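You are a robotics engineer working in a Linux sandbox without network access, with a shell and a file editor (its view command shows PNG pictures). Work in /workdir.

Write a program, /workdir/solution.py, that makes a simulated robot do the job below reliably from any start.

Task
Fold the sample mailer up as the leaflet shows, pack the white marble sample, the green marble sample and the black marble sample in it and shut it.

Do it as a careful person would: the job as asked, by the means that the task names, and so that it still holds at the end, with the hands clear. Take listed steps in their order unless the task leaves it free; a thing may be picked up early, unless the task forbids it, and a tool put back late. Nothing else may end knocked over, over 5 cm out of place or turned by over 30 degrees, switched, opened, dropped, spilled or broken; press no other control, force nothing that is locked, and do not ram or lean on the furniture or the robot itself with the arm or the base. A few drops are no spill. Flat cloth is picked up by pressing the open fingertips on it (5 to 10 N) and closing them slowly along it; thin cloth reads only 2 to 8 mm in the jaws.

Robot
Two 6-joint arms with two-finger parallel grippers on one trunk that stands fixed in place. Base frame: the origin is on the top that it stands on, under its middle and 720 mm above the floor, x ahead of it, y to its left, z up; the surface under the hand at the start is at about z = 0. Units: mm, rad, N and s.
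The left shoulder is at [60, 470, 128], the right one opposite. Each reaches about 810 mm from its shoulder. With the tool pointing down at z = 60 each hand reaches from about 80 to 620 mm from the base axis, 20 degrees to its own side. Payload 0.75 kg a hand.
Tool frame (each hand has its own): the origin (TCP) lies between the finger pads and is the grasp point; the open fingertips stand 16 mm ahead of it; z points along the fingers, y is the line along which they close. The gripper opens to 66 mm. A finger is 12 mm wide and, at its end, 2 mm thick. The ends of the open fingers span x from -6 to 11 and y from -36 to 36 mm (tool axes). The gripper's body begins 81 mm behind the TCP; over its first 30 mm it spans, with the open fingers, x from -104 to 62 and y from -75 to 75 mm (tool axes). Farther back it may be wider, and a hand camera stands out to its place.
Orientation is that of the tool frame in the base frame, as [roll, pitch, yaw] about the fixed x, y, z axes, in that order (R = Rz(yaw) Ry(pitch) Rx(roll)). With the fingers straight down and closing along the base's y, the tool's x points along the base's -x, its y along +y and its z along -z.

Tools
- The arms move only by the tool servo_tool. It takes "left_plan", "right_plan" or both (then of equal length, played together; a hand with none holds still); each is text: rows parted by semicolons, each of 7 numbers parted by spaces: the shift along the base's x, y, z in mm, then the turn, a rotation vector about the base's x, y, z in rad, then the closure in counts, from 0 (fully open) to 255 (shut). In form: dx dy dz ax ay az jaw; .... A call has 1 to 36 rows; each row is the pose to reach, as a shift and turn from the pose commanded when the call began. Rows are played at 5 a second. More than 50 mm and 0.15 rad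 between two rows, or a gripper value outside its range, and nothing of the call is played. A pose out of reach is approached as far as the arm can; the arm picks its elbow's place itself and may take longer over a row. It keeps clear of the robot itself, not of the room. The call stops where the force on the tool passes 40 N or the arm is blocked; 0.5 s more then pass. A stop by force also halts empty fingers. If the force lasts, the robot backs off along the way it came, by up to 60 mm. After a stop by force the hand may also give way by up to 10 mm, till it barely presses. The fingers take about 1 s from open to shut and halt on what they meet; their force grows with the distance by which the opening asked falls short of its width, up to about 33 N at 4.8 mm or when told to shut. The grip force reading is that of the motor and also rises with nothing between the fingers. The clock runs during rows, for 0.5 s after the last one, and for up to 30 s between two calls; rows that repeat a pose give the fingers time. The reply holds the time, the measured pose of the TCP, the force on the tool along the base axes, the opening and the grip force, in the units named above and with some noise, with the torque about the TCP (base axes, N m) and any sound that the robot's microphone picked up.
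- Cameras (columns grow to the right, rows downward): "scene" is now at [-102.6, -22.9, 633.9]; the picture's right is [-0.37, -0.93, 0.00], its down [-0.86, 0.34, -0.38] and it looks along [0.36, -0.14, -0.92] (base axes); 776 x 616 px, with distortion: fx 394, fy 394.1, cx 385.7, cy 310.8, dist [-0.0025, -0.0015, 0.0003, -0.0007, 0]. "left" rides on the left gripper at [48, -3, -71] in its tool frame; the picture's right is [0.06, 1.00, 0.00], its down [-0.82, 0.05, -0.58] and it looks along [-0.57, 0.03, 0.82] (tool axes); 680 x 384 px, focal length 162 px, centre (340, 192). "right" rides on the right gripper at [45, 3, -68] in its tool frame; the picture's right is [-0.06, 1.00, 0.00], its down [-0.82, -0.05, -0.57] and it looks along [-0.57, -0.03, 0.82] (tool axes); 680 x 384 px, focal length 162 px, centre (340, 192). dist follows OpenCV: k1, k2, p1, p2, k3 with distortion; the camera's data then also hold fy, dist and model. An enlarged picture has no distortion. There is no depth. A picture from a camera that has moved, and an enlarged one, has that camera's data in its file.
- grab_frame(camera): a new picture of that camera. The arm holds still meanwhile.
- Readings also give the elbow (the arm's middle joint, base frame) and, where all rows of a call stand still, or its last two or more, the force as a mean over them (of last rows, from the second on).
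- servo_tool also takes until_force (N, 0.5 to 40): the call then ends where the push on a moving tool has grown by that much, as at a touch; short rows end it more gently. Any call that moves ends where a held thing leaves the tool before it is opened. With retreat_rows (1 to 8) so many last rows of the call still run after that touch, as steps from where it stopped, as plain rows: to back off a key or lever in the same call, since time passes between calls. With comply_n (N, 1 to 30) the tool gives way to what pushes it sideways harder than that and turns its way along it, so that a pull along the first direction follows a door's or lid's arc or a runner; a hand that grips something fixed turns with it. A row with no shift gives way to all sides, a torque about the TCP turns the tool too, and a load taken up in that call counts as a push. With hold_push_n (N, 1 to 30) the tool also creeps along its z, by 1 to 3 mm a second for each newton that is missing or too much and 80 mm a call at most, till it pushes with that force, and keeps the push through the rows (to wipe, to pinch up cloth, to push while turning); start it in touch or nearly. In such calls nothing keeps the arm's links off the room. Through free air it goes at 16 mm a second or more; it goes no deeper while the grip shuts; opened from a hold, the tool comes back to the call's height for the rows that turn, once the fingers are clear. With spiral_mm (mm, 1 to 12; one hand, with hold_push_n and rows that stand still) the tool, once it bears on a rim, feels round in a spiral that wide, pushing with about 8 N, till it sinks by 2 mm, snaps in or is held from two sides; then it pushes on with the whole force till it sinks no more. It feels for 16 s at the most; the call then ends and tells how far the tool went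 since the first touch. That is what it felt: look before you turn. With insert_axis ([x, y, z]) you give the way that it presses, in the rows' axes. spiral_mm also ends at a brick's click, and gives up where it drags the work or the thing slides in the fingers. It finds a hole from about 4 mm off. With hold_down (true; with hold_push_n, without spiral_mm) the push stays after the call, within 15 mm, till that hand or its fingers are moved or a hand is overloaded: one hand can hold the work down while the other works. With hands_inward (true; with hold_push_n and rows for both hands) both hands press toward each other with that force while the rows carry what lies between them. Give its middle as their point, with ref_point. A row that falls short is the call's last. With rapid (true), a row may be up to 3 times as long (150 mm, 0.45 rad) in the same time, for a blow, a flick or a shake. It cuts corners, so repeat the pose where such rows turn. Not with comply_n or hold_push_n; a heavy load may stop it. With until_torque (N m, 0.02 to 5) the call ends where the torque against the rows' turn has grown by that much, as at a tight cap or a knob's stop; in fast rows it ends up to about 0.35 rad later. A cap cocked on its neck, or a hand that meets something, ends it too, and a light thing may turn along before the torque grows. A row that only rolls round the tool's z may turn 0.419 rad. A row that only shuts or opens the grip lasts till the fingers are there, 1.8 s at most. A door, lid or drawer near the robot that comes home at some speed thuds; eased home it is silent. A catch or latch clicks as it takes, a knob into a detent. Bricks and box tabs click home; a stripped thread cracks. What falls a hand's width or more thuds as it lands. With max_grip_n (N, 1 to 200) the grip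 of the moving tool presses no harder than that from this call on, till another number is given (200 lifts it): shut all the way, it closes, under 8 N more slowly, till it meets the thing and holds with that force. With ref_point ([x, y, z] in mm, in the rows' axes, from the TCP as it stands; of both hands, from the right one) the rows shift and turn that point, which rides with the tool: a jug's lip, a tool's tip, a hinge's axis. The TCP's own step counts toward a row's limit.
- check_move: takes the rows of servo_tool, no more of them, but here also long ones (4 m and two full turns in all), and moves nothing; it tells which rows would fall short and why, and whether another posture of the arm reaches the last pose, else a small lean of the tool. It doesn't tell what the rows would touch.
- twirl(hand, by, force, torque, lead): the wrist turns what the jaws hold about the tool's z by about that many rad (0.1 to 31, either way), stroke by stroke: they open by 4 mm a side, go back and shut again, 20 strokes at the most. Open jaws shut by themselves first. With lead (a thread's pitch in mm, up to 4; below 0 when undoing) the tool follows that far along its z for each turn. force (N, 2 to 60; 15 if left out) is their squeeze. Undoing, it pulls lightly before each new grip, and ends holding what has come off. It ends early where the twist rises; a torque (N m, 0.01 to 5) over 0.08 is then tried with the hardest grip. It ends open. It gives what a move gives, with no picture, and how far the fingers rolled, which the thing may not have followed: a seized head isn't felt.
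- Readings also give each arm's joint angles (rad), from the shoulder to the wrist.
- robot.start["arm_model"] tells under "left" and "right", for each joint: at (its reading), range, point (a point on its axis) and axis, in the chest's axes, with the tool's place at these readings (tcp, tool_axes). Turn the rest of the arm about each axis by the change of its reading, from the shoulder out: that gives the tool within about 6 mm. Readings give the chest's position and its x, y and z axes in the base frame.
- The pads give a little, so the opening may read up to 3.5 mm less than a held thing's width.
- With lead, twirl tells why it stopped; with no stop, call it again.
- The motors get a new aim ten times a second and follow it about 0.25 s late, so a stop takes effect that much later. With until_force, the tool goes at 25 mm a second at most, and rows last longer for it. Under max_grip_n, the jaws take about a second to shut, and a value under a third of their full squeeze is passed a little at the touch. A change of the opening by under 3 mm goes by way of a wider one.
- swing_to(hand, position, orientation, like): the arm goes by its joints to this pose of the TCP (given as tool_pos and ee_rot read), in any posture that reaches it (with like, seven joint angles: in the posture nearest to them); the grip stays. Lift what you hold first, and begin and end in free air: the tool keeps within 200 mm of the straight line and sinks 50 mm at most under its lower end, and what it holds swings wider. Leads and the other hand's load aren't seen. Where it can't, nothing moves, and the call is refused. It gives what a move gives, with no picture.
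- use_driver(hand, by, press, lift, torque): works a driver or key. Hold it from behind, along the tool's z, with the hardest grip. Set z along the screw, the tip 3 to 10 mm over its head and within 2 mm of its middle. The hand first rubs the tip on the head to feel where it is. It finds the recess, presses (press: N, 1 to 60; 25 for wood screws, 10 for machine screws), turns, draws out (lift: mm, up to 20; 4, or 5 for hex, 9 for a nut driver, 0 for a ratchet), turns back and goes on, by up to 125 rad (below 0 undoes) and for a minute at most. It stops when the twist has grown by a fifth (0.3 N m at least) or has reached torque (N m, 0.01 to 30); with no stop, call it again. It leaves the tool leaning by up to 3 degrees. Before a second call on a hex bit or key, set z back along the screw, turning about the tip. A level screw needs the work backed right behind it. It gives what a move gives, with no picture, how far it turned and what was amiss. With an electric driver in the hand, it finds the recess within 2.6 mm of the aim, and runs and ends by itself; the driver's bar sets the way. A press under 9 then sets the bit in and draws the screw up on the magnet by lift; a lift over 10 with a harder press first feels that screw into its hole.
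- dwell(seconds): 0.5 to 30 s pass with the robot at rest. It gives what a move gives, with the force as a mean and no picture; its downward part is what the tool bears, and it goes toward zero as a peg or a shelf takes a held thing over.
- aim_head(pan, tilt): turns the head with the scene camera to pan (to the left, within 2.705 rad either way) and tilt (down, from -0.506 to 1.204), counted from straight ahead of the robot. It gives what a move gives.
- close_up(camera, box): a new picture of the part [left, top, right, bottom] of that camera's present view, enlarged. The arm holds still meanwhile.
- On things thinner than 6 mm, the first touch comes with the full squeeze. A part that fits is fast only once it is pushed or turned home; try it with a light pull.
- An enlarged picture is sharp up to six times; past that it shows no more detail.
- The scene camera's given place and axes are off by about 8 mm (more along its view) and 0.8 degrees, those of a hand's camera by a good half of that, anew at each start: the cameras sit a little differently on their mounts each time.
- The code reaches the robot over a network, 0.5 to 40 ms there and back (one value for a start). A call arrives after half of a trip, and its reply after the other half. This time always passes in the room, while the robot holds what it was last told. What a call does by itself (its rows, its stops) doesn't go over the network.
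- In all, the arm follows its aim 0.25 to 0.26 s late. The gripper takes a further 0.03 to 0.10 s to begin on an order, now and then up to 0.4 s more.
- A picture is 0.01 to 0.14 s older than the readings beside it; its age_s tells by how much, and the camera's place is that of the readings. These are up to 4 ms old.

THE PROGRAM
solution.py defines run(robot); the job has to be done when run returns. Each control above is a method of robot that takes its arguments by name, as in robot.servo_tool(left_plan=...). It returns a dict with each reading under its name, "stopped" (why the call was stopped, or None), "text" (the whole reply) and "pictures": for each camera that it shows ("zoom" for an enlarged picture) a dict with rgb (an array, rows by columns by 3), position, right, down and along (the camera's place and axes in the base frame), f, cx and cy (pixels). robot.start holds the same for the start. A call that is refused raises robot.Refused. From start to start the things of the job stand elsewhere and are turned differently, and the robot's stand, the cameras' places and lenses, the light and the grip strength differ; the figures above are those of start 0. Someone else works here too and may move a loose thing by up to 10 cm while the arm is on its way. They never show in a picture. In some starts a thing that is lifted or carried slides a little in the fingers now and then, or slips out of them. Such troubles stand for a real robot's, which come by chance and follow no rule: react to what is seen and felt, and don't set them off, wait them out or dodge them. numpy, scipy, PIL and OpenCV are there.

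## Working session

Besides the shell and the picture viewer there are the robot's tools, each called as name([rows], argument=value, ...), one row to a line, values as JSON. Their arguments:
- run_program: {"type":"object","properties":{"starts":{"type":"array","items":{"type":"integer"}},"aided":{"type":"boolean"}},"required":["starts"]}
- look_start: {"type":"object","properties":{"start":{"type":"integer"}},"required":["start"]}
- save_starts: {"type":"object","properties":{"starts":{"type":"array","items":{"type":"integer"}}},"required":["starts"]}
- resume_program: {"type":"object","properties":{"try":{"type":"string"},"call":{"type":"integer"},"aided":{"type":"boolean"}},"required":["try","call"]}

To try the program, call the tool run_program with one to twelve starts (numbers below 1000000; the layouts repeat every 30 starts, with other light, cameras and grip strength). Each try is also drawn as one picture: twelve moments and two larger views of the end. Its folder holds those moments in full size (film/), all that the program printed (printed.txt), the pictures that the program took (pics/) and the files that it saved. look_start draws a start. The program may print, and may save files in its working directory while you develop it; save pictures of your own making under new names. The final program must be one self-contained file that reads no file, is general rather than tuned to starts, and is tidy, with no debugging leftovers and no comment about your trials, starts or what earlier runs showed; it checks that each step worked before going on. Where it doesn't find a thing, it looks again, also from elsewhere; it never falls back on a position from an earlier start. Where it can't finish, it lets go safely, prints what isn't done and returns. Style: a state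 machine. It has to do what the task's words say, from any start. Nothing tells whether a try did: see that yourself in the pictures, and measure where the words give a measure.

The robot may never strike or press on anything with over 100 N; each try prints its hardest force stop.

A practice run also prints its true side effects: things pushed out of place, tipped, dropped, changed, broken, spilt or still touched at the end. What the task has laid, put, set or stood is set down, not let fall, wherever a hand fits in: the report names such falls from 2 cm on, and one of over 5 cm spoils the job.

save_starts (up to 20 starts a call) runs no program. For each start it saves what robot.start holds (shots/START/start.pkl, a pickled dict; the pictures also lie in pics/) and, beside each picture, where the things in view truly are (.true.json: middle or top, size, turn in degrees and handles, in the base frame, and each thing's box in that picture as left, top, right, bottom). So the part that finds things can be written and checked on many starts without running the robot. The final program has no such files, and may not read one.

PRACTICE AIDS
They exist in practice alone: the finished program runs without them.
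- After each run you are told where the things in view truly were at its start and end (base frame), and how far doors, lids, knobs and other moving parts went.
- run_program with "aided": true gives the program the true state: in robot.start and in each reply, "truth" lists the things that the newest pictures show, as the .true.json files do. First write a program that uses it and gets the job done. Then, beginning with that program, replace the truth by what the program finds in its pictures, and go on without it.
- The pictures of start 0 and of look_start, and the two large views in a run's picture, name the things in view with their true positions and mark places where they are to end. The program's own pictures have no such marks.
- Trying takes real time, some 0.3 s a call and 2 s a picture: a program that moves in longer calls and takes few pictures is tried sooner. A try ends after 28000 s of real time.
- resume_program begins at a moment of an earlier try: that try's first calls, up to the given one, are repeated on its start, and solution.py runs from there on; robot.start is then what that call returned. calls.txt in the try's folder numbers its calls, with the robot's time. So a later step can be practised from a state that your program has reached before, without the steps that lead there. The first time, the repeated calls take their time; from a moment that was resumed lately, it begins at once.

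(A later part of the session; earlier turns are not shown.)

```bash
cd /workdir && cut -c1-170 runs/072_start155/log.txt; sed -n '/free_lid/,$p' runs/072_start155/trace.txt | grep "|" | sed 's/<[a-z_:0-9<]*//' | cut -c1-110 | head -22;  grep -h "^#.* look " runs/06[56]*/log.txt | grep " l=.* t=" | awk '{print $8,$9}' | grep -v "l=[5-9][0-9]" | awk -F'[= ]' '$4>20' | sort | uniq -c | tr '\n' ';'
```

```text
#642 t1070 STATE lid cpu 1
#643 t1070   look (226.9 -4.0 1.0) bare 0 l=-7 t=96 lw=-3 rw=-2
#643 t1070      true (223.0 -6.0 0.0) lbe=90 liw=99 low=90 lwt=80 rlw=1
#658 t1111    w fold_wing_flat 1852 l=5 tf=47 llw=55 rlw=141 | r F[-3. -4. -0.] g40.6
#661 t1113    w fold_wing_flat 1853 l=5 tf=47 bw=85 llw=57 rlw=165 | r F[-2. -1. -0.] g12.5
#667 t1124    w fold_wing_flat 1852 l=2 tf=47 bw=85 llw=134 rlw=166 | l F[-3.  3.  1.] g40.5
#670 t1126    w fold_wing_flat 1853 l=2 tf=47 bw=85 llw=167 rlw=166 | l F[-2.  3.  1.] g12.2
#673 t1129    w free_lid 1858 l=1 tf=47 bw=85 llw=167 rlw=116 | r F[ 2.  2. -2.] g44.0
#676 t1131    w free_lid 1859 l=1 tf=47 bw=85 llw=167 rlw=100 | r F[ 2.  1. -0.] g43.9
#684 t1143    w follow 1864 l=4 tf=94 bw=85 llw=170 rlw=100 | r F[2. 1. 4.] g40.6
#687 t1146    w free_lid 1858 l=5 tf=94 bw=85 llw=123 rlw=100 | l F[ 2. -2.  0.] g44.0
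#690 t1148    w free_lid 1859 l=5 tf=94 bw=85 llw=101 rlw=100 | l F[ 3. -2.  0.] g44.0
#694 t1157    w follow 1864 l=49 tf=110 bw=86 llw=101 rlw=99 | r F[-1.  1.  3.] g48.8
#695 t1157   look (222.0 -3.6 1.0) bare 0 lw=93 rw=94
#695 t1157      true (218.0 -6.0 1.0) bw=86 fw=89 l=49 liw=99 llw=101 lwt=80 riw=98 rlw=99 row=90 rwt=81 tf=110
#696 t1161 !! follow:1864<lower_lid:1877<lid:1830 stopped in row 10 (right hand): the held thing left the tool; the commanded pose is now the measured one
#699 t1162    w follow 1864 l=78 tf=96 bw=87 llw=101 rlw=99 | r F[-0. -2.  0.] g45.7
#702 t1164    w lower_lid 1880 l=77 tf=96 llw=101 rlw=99 | r F[-1. -4.  2.] g66.0
#705 t1166    w press_lid 1885 l=95 tf=84 llw=101 rlw=99 | r F[ 2. -4. 12.] g66.0
#709 t1176    w press_lid 1888 l=95 tf=84 llw=101 rlw=99 | r F[-0.  0. -2.] g66.1
#712 t1177    w press_lid 1889 l=95 tf=84 bw=87 rlw=99 | r F[0. 3. 1.] g66.1
#713 t1182 STATE lid cpu 4
#714 t1182   look (230.4 -3.5 3.2) bare 0 l=56 t=88 lw=96 rw=107
#714 t1182      true (225.0 -6.0 2.0) lbe=90 lfe=90 liw=99 low=90 lwt=80
#717 t1188   look (231.0 -5.3 3.6) bare 0 l=88 t=88
#717 t1188      true (225.0 -6.0 2.0) bw=87 fw=88 l=95 lbe=90 lfe=90 liw=99 llw=101 low=90 lwt=80 tf=84
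#718 t1194 END cpu 5
#718 t1194      true (225.0 -6.0 2.0) lbe=90 lfe=90 liw=99 low=90 lwt=80
#718 t1194 [('(232.0 -53.0 4.0)', 11.0, 0, (np.float64(5.0), np.float64(-47.0))), ('(228.0 35.0 -178.0)', 11.0, 0, (np.float64(4.0), np.float64(41.0))), ('(226.0 -7.0 -17
#671 t1129 free_lid:1858 | r [ 48. -66. 118.] e[-2.2  0.4 -0.9] F[ 2.  2. -2.] g44.0
#674 t1131 free_lid:1859 | r [  48. -135.  118.] e[-1.1  0.   0.2] F[ 2.  1. -0.] g43.9
#677 t1137 lower_lid:1870 | r [ 55.7 -29.2 215. ] e[ 0.4 -0.7 -1.3] F[-2. -3. -2.] g38.0
#678 t1138 lower_lid:1870 | r [ 57.2  -8.  205.9] e[0.3 0.  2. ] F[2. 3. 1.] g38.0
#679 t1139 lower_lid:1870 | r [ 57.2  -8.  205.9] e[ 0.8 -0.1 -2.1] F[-1. -1.  0.] g38.0
#680 t1140 lower_lid:1870 | r [ 57.2  -8.  205.9] e[ 0.3 -0.8  2.1] F[ 1.  1. -2.] g38.0
#681 t1141 lower_lid:1870 | r [ 57.2  -8.  205.9] e[-2.1  0.6 -0.1] F[0. 0. 0.] g38.0
#682 t1143 follow:1864 | r [ 41.5  -8.  164. ] e[ 3.7 -1.2  7.2] F[2. 1. 4.] g40.6
#685 t1146 free_lid:1858 | l [ 48.  66. 118.] e[-1.7 -0.9 -0.1] F[ 2. -2.  0.] g44.0
#688 t1148 free_lid:1859 | l [ 48. 135. 118.] e[-0.4 -0.5  0.3] F[ 3. -2.  0.] g44.0
#691 t1152 lower_lid:1874 | l [ 10.  403.9 200. ] e[-0.7  0.4 -0.6] F[ 1. -1.  2.] g44.0
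#692 t1157 follow:1864 | r [-18.2  -8.  105. ] e[-3.7  3.2  2.2] F[-1.  1.  3.] g48.8
#697 t1162 follow:1864 | l [ 10.  403.9 200. ] e[-0.2  0.7 -1.1] F[-1.  2. -1.] g44.0 | r [-26.9  -8.   70.3] 
#697 t1162 follow:1864 | r [-26.9  -8.   70.3] e[-1.8  1.2  1.1] F[-0. -2.  0.] g45.7
#700 t1164 lower_lid:1880 | r [-39.7  -8.   78. ] e[3.  1.7 3.2] F[-1. -4.  2.] g66.0
#703 t1166 press_lid:1885 | r [-53.  -8.  62.] e[ 2.9 -2.4 -2.2] F[ 2. -4. 12.] g66.0
#707 t1176 press_lid:1888 | r [-53.  -8.  85.] e[-0.6  1.   0.8] F[-0.  0. -2.] g66.1
#710 t1177 press_lid:1889 | r [-53. -60. 150.] e[-1.2  1.9  1.5] F[0. 3. 1.] g66.1
#713 t1182 press_lid:1891 | r [  46.  -416.8  230. ] e[-1.1  1.4  1.5] F[-2.  1. -2.] g66.1
#715 t1187 look_from_side:1904 | l [ -0. 170. 170.] e[ 0.2  0.6 -1.2] F[ 0. -0.  2.] g65.9
#716 t1188 look_from_side:1904 | l [ -0. 170. 170.] e[-0.7 -0.  -0.3] F[ 1.  1. -2.] g65.9
#718 t1194 look_from_side:1906 | l [ 22.2 402.9 200. ] e[-0.5 -0.   0.1] F[ 0.  1. -2.] g65.9
```

```bash
cd /workdir && for d in runs/06[56]_*; do echo -n "$(basename $d | cut -d t -f3) "; grep "follow:.*lower_lid" $d/trace.txt | grep -o "| r .*" | cut -d']' -f2- | tr '\n' ' ' | tr -s ' '; echo; done | cut -c1-170; P=runs/072_start155/pics; ls $P | grep png | tail -24 | tr '\n' ' '
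```

```text
120  e[ 1.6 -1. 7.1] F[3. 3. 4.] g41.4 e[-2.2 2.2 8.7] F[0. 2. 2.] g44.4 e[-4.6 2.9 3. ] F[-0. 2. 3.] g45.9 e[-4.6 2.9 3. ] F[-0. 2. 3.] g45.9 
121  e[ 2.4 -1.7 8.9] F[2. 2. 4.] g41.2 e[-3.2 2.2 8.6] F[0. 4. 2.] g43.6 e[-4.1 2.3 3.8] F[-2. 1. 5.] g46.2 
122  e[ 5.8 -0. 6. ] F[3. 0. 4.] g41.0 e[-3.3 3.8 1.8] F[-1. -1. 5.] g45.1 e[-3.1 4.1 2.8] F[-2. 0. 6.] g46.1 
123  e[ 3.9 -1.1 7. ] F[1. 1. 4.] g41.0 e[-5.3 3.1 2.1] F[-0. 0. 4.] g44.1 e[-3.3 3.1 2.7] F[-0. 1. 4.] g46.9 
124  e[ 3.9 -2.2 8.2] F[2. 1. 4.] g41.4 e[-1. 1.1 8.9] F[0. 2. 4.] g48.6 e[-1.8 2.3 2.8] F[-0. 2. 3.] g43.6 
128  e[ 2.5 -0.6 7.9] F[2. 1. 3.] g41.6 e[-2.5 3.6 9.9] F[-1. 1. 3.] g45.1 e[-2.1 2.8 2.9] F[ 0. -1. 10.] g48.3 
131  e[ 3.9 -2.5 7.1] F[2. 3. 4.] g41.6 e[-6.6 2.8 3. ] F[-2. -0. 6.] g45.3 e[-4.5 2.2 0.1] F[-1. 0. 4.] g43.7 
133  e[ 5.5 -1.7 8. ] F[3. 2. 4.] g41.1 e[-0.7 2.2 9.4] F[-1. 2. 5.] g43.4 e[-2.9 2.2 0.9] F[-0. 0. 3.] g45.0 
134  e[3.2 0.3 3.7] F[3. 3. 5.] g41.2 e[-1.7 3.5 3.5] F[-0. 2. 4.] g45.7 e[-1.2 3.6 7.8] F[-0. 4. 0.] g49.3 e[-1.2 3.6 7.8] F[-0. 4. 0.] g49.3 
135  e[ 4.7 -2.3 8.6] F[2. 2. 5.] g40.9 e[-5.5 1.9 4.5] F[-1. -0. 6.] g44.9 e[-2.3 2.2 4.2] F[-2. 1. 3.] g46.0 e[-2.3 2.2 4.2] F[-2. 1. 3.] g46.0 
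136 
137  e[ 3.4 -1.4 8.9] F[2. 1. 4.] g40.6 e[-3.5 2.7 7.2] F[0. 3. 4.] g42.8 e[-4.1 2.6 2.4] F[0. 1. 5.] g45.0 
130  e[ 3.7 -0.3 9.6] F[1. 1. 5.] g40.7 e[-4.1 3.5 4. ] F[-2. -0. 6.] g43.3 e[0.7 2.6 5.9] F[-2. 4. 2.] g46.2 e[0.7 2.6 5.9] F[-2. 4. 2.] g46.2 
132  e[ 4.4 -1.3 5.4] F[2. 1. 4.] g40.7 e[-2.4 3.1 0.5] F[-2. 1. 4.] g48.5 e[-0.7 2.3 0.6] F[-0. 0. 4.] g46.8 
136  e[ 4.3 -0.1 8. ] F[2. 3. 5.] g41.8 e[-1.6 3.3 6.8] F[-0. 2. 2.] g47.8 e[-1. 3.8 0.4] F[-1. 1. 4.] g45.1 
140  e[ 3.5 -0.5 4.8] F[3. 3. 5.] g41.2 e[-3.9 2.7 -0.3] F[-1. 2. 4.] g44.5 e[-1.3 2.4 -0.6] F[-1. -2. 8.] g45.2 
141 
142  e[ 3.1 -2. 8.5] F[3. 3. 4.] g41.0 e[-0.7 2.4 8. ] F[1. 3. 3.] g39.8 e[-2.1 2.9 5.5] F[-1. 1. 5.] g46.6 
143  e[ 4.1 -1.2 9.2] F[ 3. -1. 4.] g41.1 e[-5.4 3.9 2.4] F[-1. 1. 3.] g44.3 e[-2.9 2.3 2.5] F[-1. 1. 4.] g44.7 
144  e[ 3.5 -0.5 7. ] F[3. 3. 5.] g41.0 e[-4.4 3. 1. ] F[-1. 0. 6.] g43.0 e[ 2.1 4.4 10.9] F[-2. -3. 13.] g54.0 
145  e[ 4.2 -1.2 6.1] F[2. 1. 5.] g41.1 e[-3.2 4.8 -2.3] F[-1. 1. 3.] g45.2 e[-4.4 4. 2.4] F[-1. -2. 1.] g49.1 e[-4.4 4. 2.4] F[-1. -2. 1.] g49.1 
146  e[ 3. -1.4 6.9] F[2. 3. 4.] g41.1 e[-4.9 3.1 3.6] F[-2. 0. 5.] g43.8 e[-0.2 1.4 2.4] F[-1. -1. 1.] g48.5 e[-0.2 1.4 2.4] F[-1. -1. 1.] g48.5 
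147  e[2.9 0.1 6.2] F[3. 4. 4.] g40.7 e[-3.7 2.5 2. ] F[0. 2. 2.] g44.9 e[-3.4 3.7 3. ] F[-2. 0. 4.] g46.2 
149  e[ 3.3 -0.4 4.9] F[3. 3. 4.] g41.0 e[-1.3 3.7 2.3] F[-0. -0. 5.] g47.1 e[-2.4 3.1 -0.9] F[-0. 1. 3.] g45.1 
732_right.png 734_zoom.png 735_right.png 743_zoom.png 744_right.png 746_zoom.png 747_right.png 749_zoom.png 750_right.png 753_zoom.png 754_right.png 755_zoom.png 758_zoom.png 759_right.png 761_zoom.png 762_right.png 764_zoom.png 765_right.png 768_zoom.png 769_right.png 771_zoom.png 772_right.png 774_zoom.png 777_left.png 
```

```bash
cd /workdir && wc -l src/*.py && diff -r src src_069 && grep -n "def " src/g_job.py src/f_moves.py
```

```text
  415 src/a_base.py
  114 src/b_shape.py
  137 src/c_cameras.py
  225 src/d_seeing.py
  115 src/e_room.py
  156 src/f_moves.py
  749 src/g_job.py
 1911 total
src/g_job.py:16:def all_but(samples, colour):
src/g_job.py:23:    def __init__(self, robot):
src/g_job.py:45:    def run(self):
src/g_job.py:63:    def move(self, **manner):
src/g_job.py:66:    def travel(self, height, **poses):
src/g_job.py:69:    def here(self, hand):
src/g_job.py:72:    def go_home(self, *hands, height=120):
src/g_job.py:75:    def let_go(self):
src/g_job.py:91:    def look(self, *creases):
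src/g_job.py:105:    def look_by_hand(self, hand, creases):
src/g_job.py:110:    def expect(self, angles):
src/g_job.py:113:    def check_pinch(self, hand, what):
src/g_job.py:117:    def hold_down(self, hand, u, v, axes, force, height=70):
src/g_job.py:124:    def release(self, hand):
src/g_job.py:129:    def slide(self, goal, grips, axes):
src/g_job.py:143:    def look_closely(self, hand, colour, frame, within):
src/g_job.py:152:    def pick(self, hand, colour, frame, grip, others):
src/g_job.py:175:    def check_hold(self, hand):
src/g_job.py:180:    def set_down(self, hand, frame, grip, height, gap=50):
src/g_job.py:193:    def parked(self, frame):
src/g_job.py:196:    def strain(self, hand, frame, grip):
src/g_job.py:200:    def park(self, colour, samples):
src/g_job.py:226:    def survey(self):
src/g_job.py:237:    def find_room(self):
src/g_job.py:248:    def clear_table(self):
src/g_job.py:256:    def fetch_blank(self):
src/g_job.py:267:    def calibrate_arms(self):
src/g_job.py:295:    def front_wall(self):
src/g_job.py:319:    def back_wall(self):
src/g_job.py:332:    def lift_back_wall(self):
src/g_job.py:342:        def lifting(a):
src/g_job.py:358:    def bend_back_wall(self):
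src/g_job.py:361:        def pushing(a, force=0):
src/g_job.py:375:    def slide_by_sides(self, goal):
src/g_job.py:381:    def turn_mailer(self):
src/g_job.py:387:    def ears(self):
src/g_job.py:410:    def bend_ear(self, hand, end, angle):
src/g_job.py:423:    def side_walls(self):
src/g_job.py:451:    def recentre(self):
src/g_job.py:463:    def grip_front_wall(self, hand):
src/g_job.py:470:    def free_front_wall(self, hand):
src/g_job.py:475:    def grip_tuck_flap(self, hand, angle):
src/g_job.py:479:        def pose(a, gap, force=0, aside=0):
src/g_job.py:496:    def free_tuck_flap(self, hand):
src/g_job.py:500:    def raise_side(self, hand):
src/g_job.py:517:    def roll_side(self, hand, curled):
src/g_job.py:533:    def lock_side(self, hand):
src/g_job.py:535:        def pinch(z, gap, force=0):
src/g_job.py:556:    def marble_between(self, low_v, high_v):
src/g_job.py:560:    def pack(self):
src/g_job.py:591:    def close_up_samples(self):
src/g_job.py:604:    def at_lid(self, pose):
src/g_job.py:610:    def grip_wing(self, hand, angle):
src/g_job.py:619:    def free_wing(self, hand, angle):
src/g_job.py:623:    def tuck_flap(self):
src/g_job.py:632:        def pose(a, gap, aside=0):
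src/g_job.py:649:    def lid(self):
src/g_job.py:671:    def fold_wings(self, outside):
src/g_job.py:687:    def fold_wing_flat(self, hand):
src/g_job.py:694:    def free_lid(self, hand):
src/g_job.py:699:    def lower_lid(self, lid):
src/g_job.py:701:        def follow(*stages):
src/g_job.py:704:        def lower(first, last):
src/g_job.py:720:    def press_lid(self):
src/g_job.py:731:    def check_wings(self, lid):
src/g_job.py:740:    def look_from_side(self):
src/g_job.py:748:def run(robot):
src/f_moves.py:9:def from_side(hand, lean, roll, toward=-90):
src/f_moves.py:14:def beside(hand, u, v, z):
src/f_moves.py:19:def sweep(first, last, steps):
src/f_moves.py:26:    def __init__(self, u, v, inward, z=CARD / 2):
src/f_moves.py:29:    def along(self, angle):
src/f_moves.py:32:    def facing(self, angle):
src/f_moves.py:35:    def point(self, radius, angle, ahead=0):
src/f_moves.py:42:    def __init__(self, body, frame, hand, crease, axes, gap=OPEN, brace=.5):
src/f_moves.py:46:    def pose(self, radius, angle, inward=0, onward=0, ahead=0):
src/f_moves.py:52:    def follow(self, places, **manner):
src/f_moves.py:60:    def pry_up(self, length, force, radius, angle):
src/f_moves.py:75:def ear_pose(hand, end, angle, force=0):
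src/f_moves.py:84:def front_wall_pose(hand, inward=0, gap=SHUT):
src/f_moves.py:89:def straddle(hand, v, z, lean, gap, push=(0, 0)):
src/f_moves.py:95:def rolling_pose(hand, angle):
src/f_moves.py:105:def wing_pose(hand, angle, gap):
src/f_moves.py:111:def fork_pose(hand, u, v, gap):
src/f_moves.py:116:def closing_lean(lid):
src/f_moves.py:120:def closing_pose(hand, lid, tuck, radius, slack=0):
src/f_moves.py:130:def pressing_pose(z, force=0):
src/f_moves.py:135:def nudging_pose(side, u, v, z):
src/f_moves.py:140:def opening_for(frame, others):
src/f_moves.py:146:def sample_grip(pitch=7, bank=0):
src/f_moves.py:151:def above(pose, height):
src/f_moves.py:155:def short_of(pose, distance):
```

```bash
cd /workdir && cat src/f_moves.py
```

```text
# ---------------------------------------------------------------- poses at the mailer

HOME = {'left': Pose((230, 400, 200), DOWN), 'right': Pose((280, -420, 230), DOWN)}
RIM_Z, LID_LENGTH, LID_AT = 59.5, TUCK_U - LID_U, 59.


def from_side(hand, lean, roll, toward=-90):
    """Axes of a hand that leans in from its own side of the mailer; the right hand mirrors the left."""
    return leaning(lean, toward, roll) if hand == 'left' else leaning(lean, -toward, 180 - roll)


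def beside(hand, u, v, z):
    """A point on the hand's own side of the mailer."""
    return vec(u, SIDE[hand] * v, z)


def sweep(first, last, steps):
    return np.linspace(first, last, steps + 1)[1:]


class Crease:
    """A crease seen along its length. Its panel folds from flat toward the heading `inward`."""

    def __init__(self, u, v, inward, z=CARD / 2):
        self.at, self.inward = vec(u, v, z), vec(cos(inward), sin(inward), 0)

    def along(self, angle):
        return UP * sin(angle) - self.inward * cos(angle)

    def facing(self, angle):
        return UP * cos(angle) + self.inward * sin(angle)

    def point(self, radius, angle, ahead=0):
        return self.at + radius * self.along(angle) + ahead * self.facing(angle)


class Lever:
    """One hand's lower fingertip on arcs about a crease. The other hand, if it presses down, braces against it."""

    def __init__(self, body, frame, hand, crease, axes, gap=OPEN, brace=.5):
        self.body, self.frame, self.hand, self.crease = body, frame, hand, crease
        self.axes, self.gap, self.brace, self.offset = axes, gap, brace, np.zeros(3)

    def pose(self, radius, angle, inward=0, onward=0, ahead=0):
        """The fingertip at a place on the arc, pushing toward the crease and onward round it."""
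        upper = self.axes[:, 1] * np.sign(self.axes[2, 1])
        return Pose(self.crease.point(radius, angle, ahead) + self.gap / 2 * upper + self.offset, self.axes,
                    self.gap, onward * self.crease.facing(angle) - inward * self.crease.along(angle))

    def follow(self, places, **manner):
        paths = {self.hand: [self.pose(*place) for place in places]}
        holder = self.body.arms[OTHER[self.hand]].goal
        if self.brace and holder.push[2] < 0:
            paths[OTHER[self.hand]] = [Pose(push=holder.push[2] * UP - self.brace * pose.push * (1, 1, 0))
                                       for pose in paths[self.hand]]
        self.body.move(self.frame, **paths, **manner)

    def pry_up(self, length, force, radius, angle):
        """Catch the flat panel's edge and lift it, then slip under the panel and raise it to the angle."""
        self.body.travel(self.frame, 60, **{self.hand: self.pose(length + 3.5, 0, ahead=14)})
        self.body.move(self.frame, step=5, **{self.hand: self.pose(length + 3.5, 0, ahead=2)})
        self.body.touch_down(self.hand)
        self.offset = (self.body.arms[self.hand].at - self.pose(length, 0).at) * UP
        self.follow([(length + 3.5, 0, 4, -3.5), (length, 0, force, -4), (length, 0, force, -2)], step=2, linger=1)
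        self.follow([(length, a, force, 3 * min(a / 14, 1)) for a in sweep(0, 32, 12)], step=4)
        self.follow([(length, 32), (length + 10, 32), (length + 12, 8), (length + 10, 1, 0, -1)], step=8)
        self.follow([(length + 5, 1, 0, -1), (length - 7, 2)], step=4)
        self.body.press(OTHER[self.hand], 12)
        self.follow([(np.interp(a, (0, 40), (length - 7, radius)), a, 2 * max(0, 1 - a / 60),
                      np.interp(a, (0, 14, 30, 60), (0, 2, 2, .8))) for a in sweep(0, angle, angle // 6)], step=6)


def ear_pose(hand, end, angle, force=0):
    """The shut fingertips behind an ear that stands at the angle. `end` is -1 at the front and 1 at the back."""
    along, behind = beside(hand, -end * sin(angle), cos(angle), 0), beside(hand, end * cos(angle), sin(angle), 0)
    radius = np.interp(angle, (0, 90, 140), (34, 42, 32 if end > 0 else 40))
    axes = from_side(hand, 50, 0, np.interp(angle, (0, 60), (-98, -86))) if end > 0 else from_side(hand, 41, 160, -98)
    crease = beside(hand, end * WALL_U, EAR_V, 29 if end > 0 else 18)
    return Pose(crease + radius * along + (3.5 + 4 * abs(cos(angle))) * behind, axes, SHUT, -force * behind)


def front_wall_pose(hand, inward=0, gap=SHUT):
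    """The fingers on both faces of the front wall."""
    return Pose(beside(hand, inward - WALL_U, 48, 34), from_side(hand, 16, 90), gap)


def straddle(hand, v, z, lean, gap, push=(0, 0)):
    """The hand across its side wall, with the inner fingertip at v and z."""
    return Pose(beside(hand, -15, v + gap / 2 * cos(lean), z - gap / 2 * sin(lean)), from_side(hand, lean, 180),
                gap, beside(hand, 0, *push))


def rolling_pose(hand, angle):
    """The inner finger on the side wall's inner half, turned so far from upright; the outer finger backs the wall."""
    radius, behind = np.interp(angle, (0, 90, 180), (47, 41, 42)), np.interp(angle, (0, 90), (3, 1.5))
    v = np.interp(angle, (0, 90), (WALL_V, WALL_V - 7)) - radius * sin(angle) + behind * cos(angle)
    lean = np.interp(angle, (90, 150, 160), (22, 4, 0))
    return straddle(hand, v, RIM_Z + radius * cos(angle) + behind * sin(angle), lean,
                    min(OPEN, (np.interp(angle, (120, 160), (96, 94)) - v) / cos(lean)),
                    (-2 * cos(angle) * (angle < 90), -2 * sin(angle) * (angle < 130)))


def wing_pose(hand, angle, gap):
    """The fingers on both faces of a wing of the upright lid."""
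    return Pose(beside(hand, LID_AT - 27 * sin(angle), WING_V + 27 * cos(angle), 122),
                from_side(hand, 30, -90, angle - 90), gap)


def fork_pose(hand, u, v, gap):
    """The fingers on both faces of the upright lid, from its side."""
    return Pose(beside(hand, u, v, 118), from_side(hand, 60, 90), gap)


def closing_lean(lid):
    return np.interp(lid, (20, 70), (0, 28))


def closing_pose(hand, lid, tuck, radius, slack=0):
    """One fingertip on the lid and the other on the tuck flap, so far from the crease between them."""
    hinge = Crease(WALL_U + 2, SIDE[hand] * 8, 180, RIM_Z)
    edge = Crease(*hinge.point(LID_LENGTH, 90 + lid)[:2], 180, hinge.point(LID_LENGTH, 90 + lid)[2])
    on_tuck, lean = edge.point(radius, 90 + lid + tuck, -1.5), closing_lean(lid)
    across, normal = vec(cos(lean), 0, sin(lean)), -hinge.facing(90 + lid)
    gap = ((edge.at - on_tuck) @ normal + 1.5) / (across @ normal) + slack
    return Pose(on_tuck + gap / 2 * across, rot_y(-lean) @ from_side(hand, 20, -90), gap)


def pressing_pose(z, force=0):
    """The right hand's rear fingertip on the lowered lid; the other is out in front of the mailer."""
    return Pose((-53, -8, z), from_side('right', 20, -90), OPEN, -force * UP)


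def nudging_pose(side, u, v, z):
    """The shut fingers in the mailer, leaning away from a side wall."""
    return Pose((u, side * v, z), rot_x(24 * side) @ sample_grip().axes, SHUT)


def opening_for(frame, others):
    """How wide the fingers may stand round the sample at the frame without meeting the other samples."""
    points = [frame.local(point) for other in others for point in other.world(SAMPLE_RIM)]
    return float(np.clip(2 * (min([99] + [abs(v) for u, v, _ in points if abs(u) < 20]) - 11), 46, 58))


def sample_grip(pitch=7, bank=0):
    """The hold on a sample, in the sample's frame."""
    return Pose((-4, 0, 5), rot_x(bank) @ leaning(pitch, 0, 90))


def above(pose, height):
    return Pose(pose.at + height * UP, pose.axes, pose.gap)


def short_of(pose, distance):
    return Pose(pose.at - distance * pose.axes[:, 2], pose.axes, pose.gap)
```

```bash
cd /workdir && sed -n 1,142p src/g_job.py
```

```text
# ---------------------------------------------------------------- the job

COLOURS = ('white', 'green', 'black')
PLACES_IN_MAILER = (-27, 27, 0)
EARS = [hand + end for hand in HANDS for end in (' front ear', ' back ear')]
WINGS = [hand + ' wing' for hand in HANDS]
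SWINGS = {'front': (0, 88), 'back': (0, 96), 'lid': (-20, 96), 'tuck': (-8, 100), 'ear': (-24, 96), 'wing': (0, 108),
          'outer': (0, 92), 'top': (0, 92), 'inner': (0, 100)}
SIGHTS = [((40, 110, 90), 0, -90, -90), ((30, 20, 70), 5, -10, -90), ((-20, 30, 70), 40, 0, -90),
          ((85, 60, 70), 35, 30, -150), ((35, 30, 90), 30, -90, -90), ((10, 20, 70), 35, -130, -30),
          ((70, 20, 70), 40, -180, -90), ((110, 10, 90), 10, -150, 0), ((50, 130, 60), 40, -30, -90)]


def all_but(samples, colour):
    return [frame for name, frame in samples.items() if name != colour]


class Job:
    """The state machine. Each state looks whether its step is done; if not, it works at it and is entered again."""

    def __init__(self, robot):
        self.body = Body(robot)
        self.arms, self.eyes = self.body.arms, Eyes(self.body)
        self.mailer = self.room = self.wall_place = self.side_place = self.carried = None
        self.calibrated, self.worked, self.clicked = set(), set(), set()
        self.spots, self.packed, self.packing, self.filled, self.lid_down = [], [], None, 0., False
        self.states = [(self.survey, 3, 'finding the mailer and the samples'),
                       (self.clear_table, 18, 'making room for the mailer'),
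                       (self.fetch_blank, 9, 'sliding the blank between the arms'),
                       (self.calibrate_arms, 4, 'calibrating the arms'),
                       (self.find_room, 3, 'choosing where to fold'),
                       (self.fetch_blank, 5, 'sliding the blank to that place'),
                       (self.front_wall, 9, 'raising the front wall'),
                       (self.back_wall, 7, 'raising the back wall'),
                       (self.turn_mailer, 5, 'turning the mailer square'),
                       (self.ears, 6, 'folding the ears in'),
                       (self.side_walls, 7, 'rolling and locking the side walls'),
                       (self.pack, 12, 'packing the samples'),
                       (self.close_up_samples, 4, 'pushing the samples together'),
                       (self.tuck_flap, 3, 'bending the tuck flap'),
                       (self.lid, 5, 'shutting the lid')]

    def run(self):
        for index, (state, tries, _) in enumerate(self.states):
            trouble = 'it did not take'
            for _ in range(tries + 1):
                try:
                    if state():
                        break
                except Failed as failure:
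                    trouble = failure
                    self.let_go()
            else:
                self.let_go()
                print('Not done: %s (%s).' % ('; '.join(step[2] for step in self.states[index:]), trouble))
                return
        print('The mailer is folded, packed and shut.')

    # ------------------------------------------------------------ helpers

    def move(self, **manner):
        self.body.move(self.mailer.frame, **manner)

    def travel(self, height, **poses):
        self.body.travel(self.mailer.frame, height, **poses)

    def here(self, hand):
        return self.mailer.frame.local(self.arms[hand].goal.at)

    def go_home(self, *hands, height=120):
        self.body.travel(height=height, exact=False, **{hand: HOME[hand] for hand in hands or HANDS})

    def let_go(self):
        """Put back what is carried, open the fingers and take the hands away."""
        for hand, arm in self.arms.items():
            steps = [lambda: self.body.move(linger=2, squeeze=200, **{hand: Pose(arm.at, gap=min(OPEN, arm.gap + 18))}),
                     lambda: self.body.draw_back(hand, 60),
                     lambda: self.body.move(**{hand: Pose((*arm.at[:2], max(arm.at[2], 130)))}),
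                     lambda: self.go_home(hand, height=160), lambda: self.body.swing(hand, HOME[hand])]
            if self.carried and self.carried[0] == hand:
                steps.insert(0, lambda: self.set_down(*self.carried, 95))
            for step in steps if norm(arm.at - HOME[hand].at) > 30 else []:
                try:
                    step()
                except Failed:
                    continue
        self.carried = None

    def look(self, *creases):
        """Find the mailer and the angles of the named creases, and return all its angles."""
        creases = {name: SWINGS[name.split()[-1]] for name in creases}
        mailer = self.mailer
        for pan in (0, *Eyes.PANS):
            around = mailer.frame.world(block(-150, 290, -235, 235))
            mailer, bare = fit_mailer(self.eyes.close_chart(np.vstack([around, *mailer.solids()]), 1.25, pan),
                                      mailer, creases, 4)
            if bare < 1500:
                self.mailer = mailer
                return mailer.angles
            mailer = search_mailer(self.eyes.overview(pan), self.mailer, range(-180, 180, 6))
        raise Failed('the mailer is not to be seen')

    def look_by_hand(self, hand, creases):
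        """Measure creases that do not show from above with a hand's camera, from where that hand is."""
        around = self.mailer.frame.world(block(-260, 260, -520, 160) * (1, SIDE[hand], 1))
        self.mailer.angles = fit_mailer(self.eyes.hand_chart(hand, around, 2), self.mailer, creases)[0].angles

    def expect(self, angles):
        self.mailer.angles.update(angles)

    def check_pinch(self, hand, what):
        if not 1 < self.arms[hand].gap < 6:
            raise Failed('the %s hand has no hold on the %s' % (hand, what))

    def hold_down(self, hand, u, v, axes, force, height=70):
        """Press the mailer to the table with the shut fingertips."""
        self.travel(height, **{hand: Pose((u, v, CARD + 12), axes, SHUT)})
        self.move(step=5, **{hand: Pose((u, v, CARD + 3))})
        self.body.touch_down(hand)
        self.body.press(hand, force)

    def release(self, hand):
        """Leave a hold made by hold_down."""
        self.body.lift(6, hand)
        self.body.draw_back(hand, 30)

    def slide(self, goal, grips, axes):
        """Slide the mailer to the goal under shut fingertips."""
        start = self.mailer.frame
        self.travel(70, **{hand: Pose(grip + 18 * UP, axes(hand, start), SHUT) for hand, grip in grips.items()})
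        self.body.touch_down(*grips)
        steps = 1 + int(max(norm(goal.world(grip) - start.world(grip)) for grip in grips.values()) / 35)
        for frame in between(start, goal, steps)[1:]:
            self.mailer.frame = frame
            self.body.rub(9, **{hand: Pose(frame.world(grip), frame.axes @ axes(hand, frame))
                                for hand, grip in grips.items()})
        self.body.lift(20, *grips)

    # ------------------------------------------------------------ samples
```

```bash
cd /workdir && sed -n 555,749p src/g_job.py
```

```text
    def marble_between(self, low_v, high_v):
        """How many square millimetres of marble show in a strip of the mailer."""
        return self.eyes.grey_area(self.mailer.frame.world(block(-48, 48, low_v, high_v) + (CARD + 16) * UP))

    def pack(self):
        """Lay two samples in, push them apart, and lay the third between them."""
        self.look('back')
        filled = self.marble_between(-76, 76)
        if self.packing and filled > self.filled + 900:
            self.packed.append(self.packing)
        self.packing, self.filled = None, filled
        waiting = [colour for colour in COLOURS if colour not in self.packed]
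        if not waiting:
            return True
        if self.recentre():
            return False
        samples, colour = self.eyes.samples(waiting), waiting[0]
        if not self.parked(samples[colour]):
            return self.park(colour, samples)
        frame, grip = samples[colour], sample_grip()
        frame = Frame(frame.x, frame.y, 90 + wrap(frame.yaw - 90, 180))
        self.pick('left', colour, frame, grip, all_but(samples, colour))
        self.packing = colour
        self.body.travel(frame, 42, exact=False, left=Pose((-80, 0, 42), grip.axes))
        self.check_hold('left')
        self.travel(42, exact=False, left=Pose((-10, 160, 42), grip.axes))
        place = Frame(*self.mailer.frame.world((3, PLACES_IN_MAILER[len(self.packed)], 0))[:2], self.mailer.frame.yaw)
        self.set_down('left', place, above(grip, CARD), 82, 41)
        if len(self.packed) == 1:
            self.move(linger=3, left=Pose((1, 0, 30), gap=SHUT))
            self.move(step=8, linger=2, left=[Pose((2, 0, 9))] + [Pose(gap=gap) for gap in (15, 25, 35, 43, 50)])
            self.move(linger=1, left=Pose(gap=42))
        self.move(left=Pose(self.here('left') * (0, 1, 0) + (-8, 0, 90)))
        self.go_home('left')

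    def close_up_samples(self):
        """Push the outer samples to the middle one, so that the lid's wings find room beside them."""
        self.look('back')
        if 'samples' in self.worked and max(self.marble_between(67, 77), self.marble_between(-77, -67)) < 200:
            return True
        stages = (0, 73, 26), (0, 73, 14), (0, 61, 14), (0, 62, 30)
        for side in (1, -1):
            self.travel(85, left=nudging_pose(side, -10, 66, 40))
            self.move(step=5, left=[nudging_pose(side, *stage) for stage in stages])
            self.move(left=nudging_pose(side, -10, 50, 85))
        self.worked.add('samples')
        self.go_home('left')

    def at_lid(self, pose):
        """A pose at the upright lid, carried over to the lid as it leans."""
        back, lid = self.mailer.angles['back'], self.mailer.angles['lid']
        hinge, lean = vec(LID_AT, 0, RIM_Z), rot_y(90 - back - lid)
        return Pose(hinge + (RIM_Z * cos(back), 0, 0) + lean @ (pose.at - hinge), lean @ pose.axes, pose.gap)

    def grip_wing(self, hand, angle):
        """Pinch a wing, and set the lid upright by it."""
        around = self.at_lid(wing_pose(hand, angle, 44))
        self.travel(170, **{hand: short_of(around, 50)})
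        self.move(step=12, **{hand: around})
        self.move(step=2, linger=4, **{hand: wing_pose(hand, angle, SHUT)})
        self.check_pinch(hand, 'wing')
        self.expect({'back': 90, 'lid': 0})

    def free_wing(self, hand, angle):
        self.move(linger=3, **{hand: wing_pose(hand, angle, 24)})
        self.body.draw_back(hand, 60)

    def tuck_flap(self):
        """Break the tuck flap's crease while the other hand holds the lid by a wing."""
        angles = self.look('lid', 'tuck', *WINGS)
        if angles['tuck'] > 33:
            return True
        if self.recentre():
            return False
        crease = Crease(LID_AT, 55, 180, RIM_Z + LID_LENGTH)

        def pose(a, gap, aside=0):
            return Pose(crease.point(26, 90 + a) + (0, aside, 0), rot_y(-a) @ from_side('left', 80, 90), gap)

        wing, tuck = max(angles['right wing'], 0), max(angles['tuck'] - 5, 0)
        self.grip_wing('right', wing)
        self.travel(190, left=pose(tuck, 50, 85))
        self.move(step=15, left=pose(tuck, 50))
        self.move(linger=4, left=Pose(gap=SHUT))
        self.check_pinch('left', 'tuck flap')
        self.move(step=6, left=[pose(a, SHUT) for a in sweep(tuck, 105, 10)])
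        self.move(left=[pose(a, SHUT) for a in sweep(105, 60, 3)])
        self.move(linger=3, left=Pose(gap=24))
        self.move(left=pose(60, 24, 95))
        self.expect({'tuck': 47})
        self.free_wing('right', wing)
        self.go_home(height=170)

    def lid(self):
        """Fold the wings in, bring the lid down with its tuck flap inside the front wall, and press it home."""
        angles = self.look('lid', 'tuck', *WINGS)
        if angles['lid'] > 35:
            angles = self.look_from_side()
        lowered = angles['back'] + angles['lid'] - 90
        outside = {hand: angles[hand + ' wing'] for hand in ('right', 'left') if angles[hand + ' wing'] < 55}
        if lowered > 50 and outside:
            raise Failed('a wing is outside the mailer')
        if lowered > 73 and self.lid_down:
            return True
        if lowered < 12 and self.recentre():
            return False
        if lowered > 73:
            self.travel(130, right=pressing_pose(100))
        elif lowered > 35 and not outside:
            self.lower_lid(lowered)
        else:
            self.fold_wings(outside)
            self.lower_lid(0)
        self.press_lid()

    def fold_wings(self, outside):
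        """Fold both wings in, first bending those that stand out at the given angles. The left hand keeps the lid."""
        for hand in ('right', 'left'):
            if hand in outside:
                self.grip_wing(hand, outside[hand])
            else:
                self.fold_wing_flat(hand)
        if outside:
            self.move(**{hand: [wing_pose(hand, a, SHUT) for a in sweep(outside[hand], 55, 4)] for hand in outside})
        for hand in outside:
            self.move(**{hand: [wing_pose(hand, a, SHUT) for a in (*sweep(55, 104, 4), *sweep(104, 55, 4))]})
        for hand in outside:
            self.free_wing(hand, 55)
            self.fold_wing_flat(hand)
        self.free_lid('right')

    def fold_wing_flat(self, hand):
        """Slide the open fingers over the lid's edge, so that they fold its wing nearly flat against it."""
        self.travel(135, **{hand: self.at_lid(fork_pose(hand, 50, 135, 40))})
        self.move(step=8, **{hand: self.at_lid(fork_pose(hand, 50, 45, 40))})
        self.move(step=2, linger=5, **{hand: fork_pose(hand, 53, 45, 12)})
        self.expect({'back': 90, 'lid': 0, hand + ' wing': 94})

    def free_lid(self, hand):
        """Open the fingers only as they draw back, lest the wing's edge wedge against them."""
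        self.move(step=3, **{hand: [fork_pose(hand, *stage) for stage in ((51, 47, 26), (50, 56, 30), (48, 66, 44))]})
        self.move(step=10, **{hand: fork_pose(hand, 48, 135, 44)})

    def lower_lid(self, lid):
        """Catch the lid and its tuck flap between the right hand's fingers and steer the flap into the mailer."""
        def follow(*stages):
            self.move(step=6, right=[closing_pose('right', *stage) for stage in stages])

        def lower(first, last):
            follow(*((a, np.interp(a, (36, 56, 63, 73), (104, 110, 111, 108)), np.interp(a, (63, 73), (38, 32)))
                     for a in sweep(first, last, int(abs(last - first)) // 7 + 2)))

        self.travel(215 if lid < 35 else 160, right=above(closing_pose('right', lid, 42, 32, 16), 12))
        follow((lid, 42, 32, 16), (lid, 65, 34, 8), (lid, 85, 36, 4), (lid, 100, 38, 2))
        if lid < 35:
            self.free_lid('left')
            self.go_home('left', height=135)
            lower(lid, 48)
            self.check_wings(48)
        lower(max(lid, 48), 73)
        lean = closing_lean(73)
        on_lid = self.here('right') + self.arms['right'].goal.gap / 2 * vec(cos(lean), 0, sin(lean))
        self.move(step=5, right=Pose(on_lid - (OPEN / 2, 0, 3), pressing_pose(0).axes, OPEN))

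    def press_lid(self):
        """Press the lid home with one fingertip, and feel whether it goes down to the rim."""
        self.lid_down = False
        self.move(step=5, right=[pressing_pose(68, 3), pressing_pose(62, 5)])
        self.body.wait(8)
        self.lid_down = self.arms['right'].at[2] < RIM_Z + 5
        self.move(step=4, right=pressing_pose(85))
        self.move(right=Pose((-53, -60, 150)))
        self.expect({'lid': 180 - self.mailer.angles['back'], 'tuck': 88})
        self.go_home('right', height=150)

    def check_wings(self, lid):
        """See that the wings of the lid, lowered so far, have gone in between the side walls."""
        self.expect({'lid': lid, 'tuck': 106})
        place, angles = self.mailer.frame, self.look(*WINGS)
        if min(angles[wing] for wing in WINGS) < 55:
            raise Failed('a wing has caught on its side wall')
        if self.mailer.frame.near(place, 8, 3):
            self.mailer.frame = place

    def look_from_side(self):
        """Measure a lowered lid with the left hand's camera; from above, shut and ajar look alike."""
        self.travel(170, left=Pose((0, 170, 170), from_side('left', 60, 90), OPEN))
        self.look_by_hand('left', {'lid': (32, 100), 'tuck': (40, 100)})
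        self.go_home('left', height=170)
        return self.mailer.angles


def run(robot):
    Job(robot).run()
```

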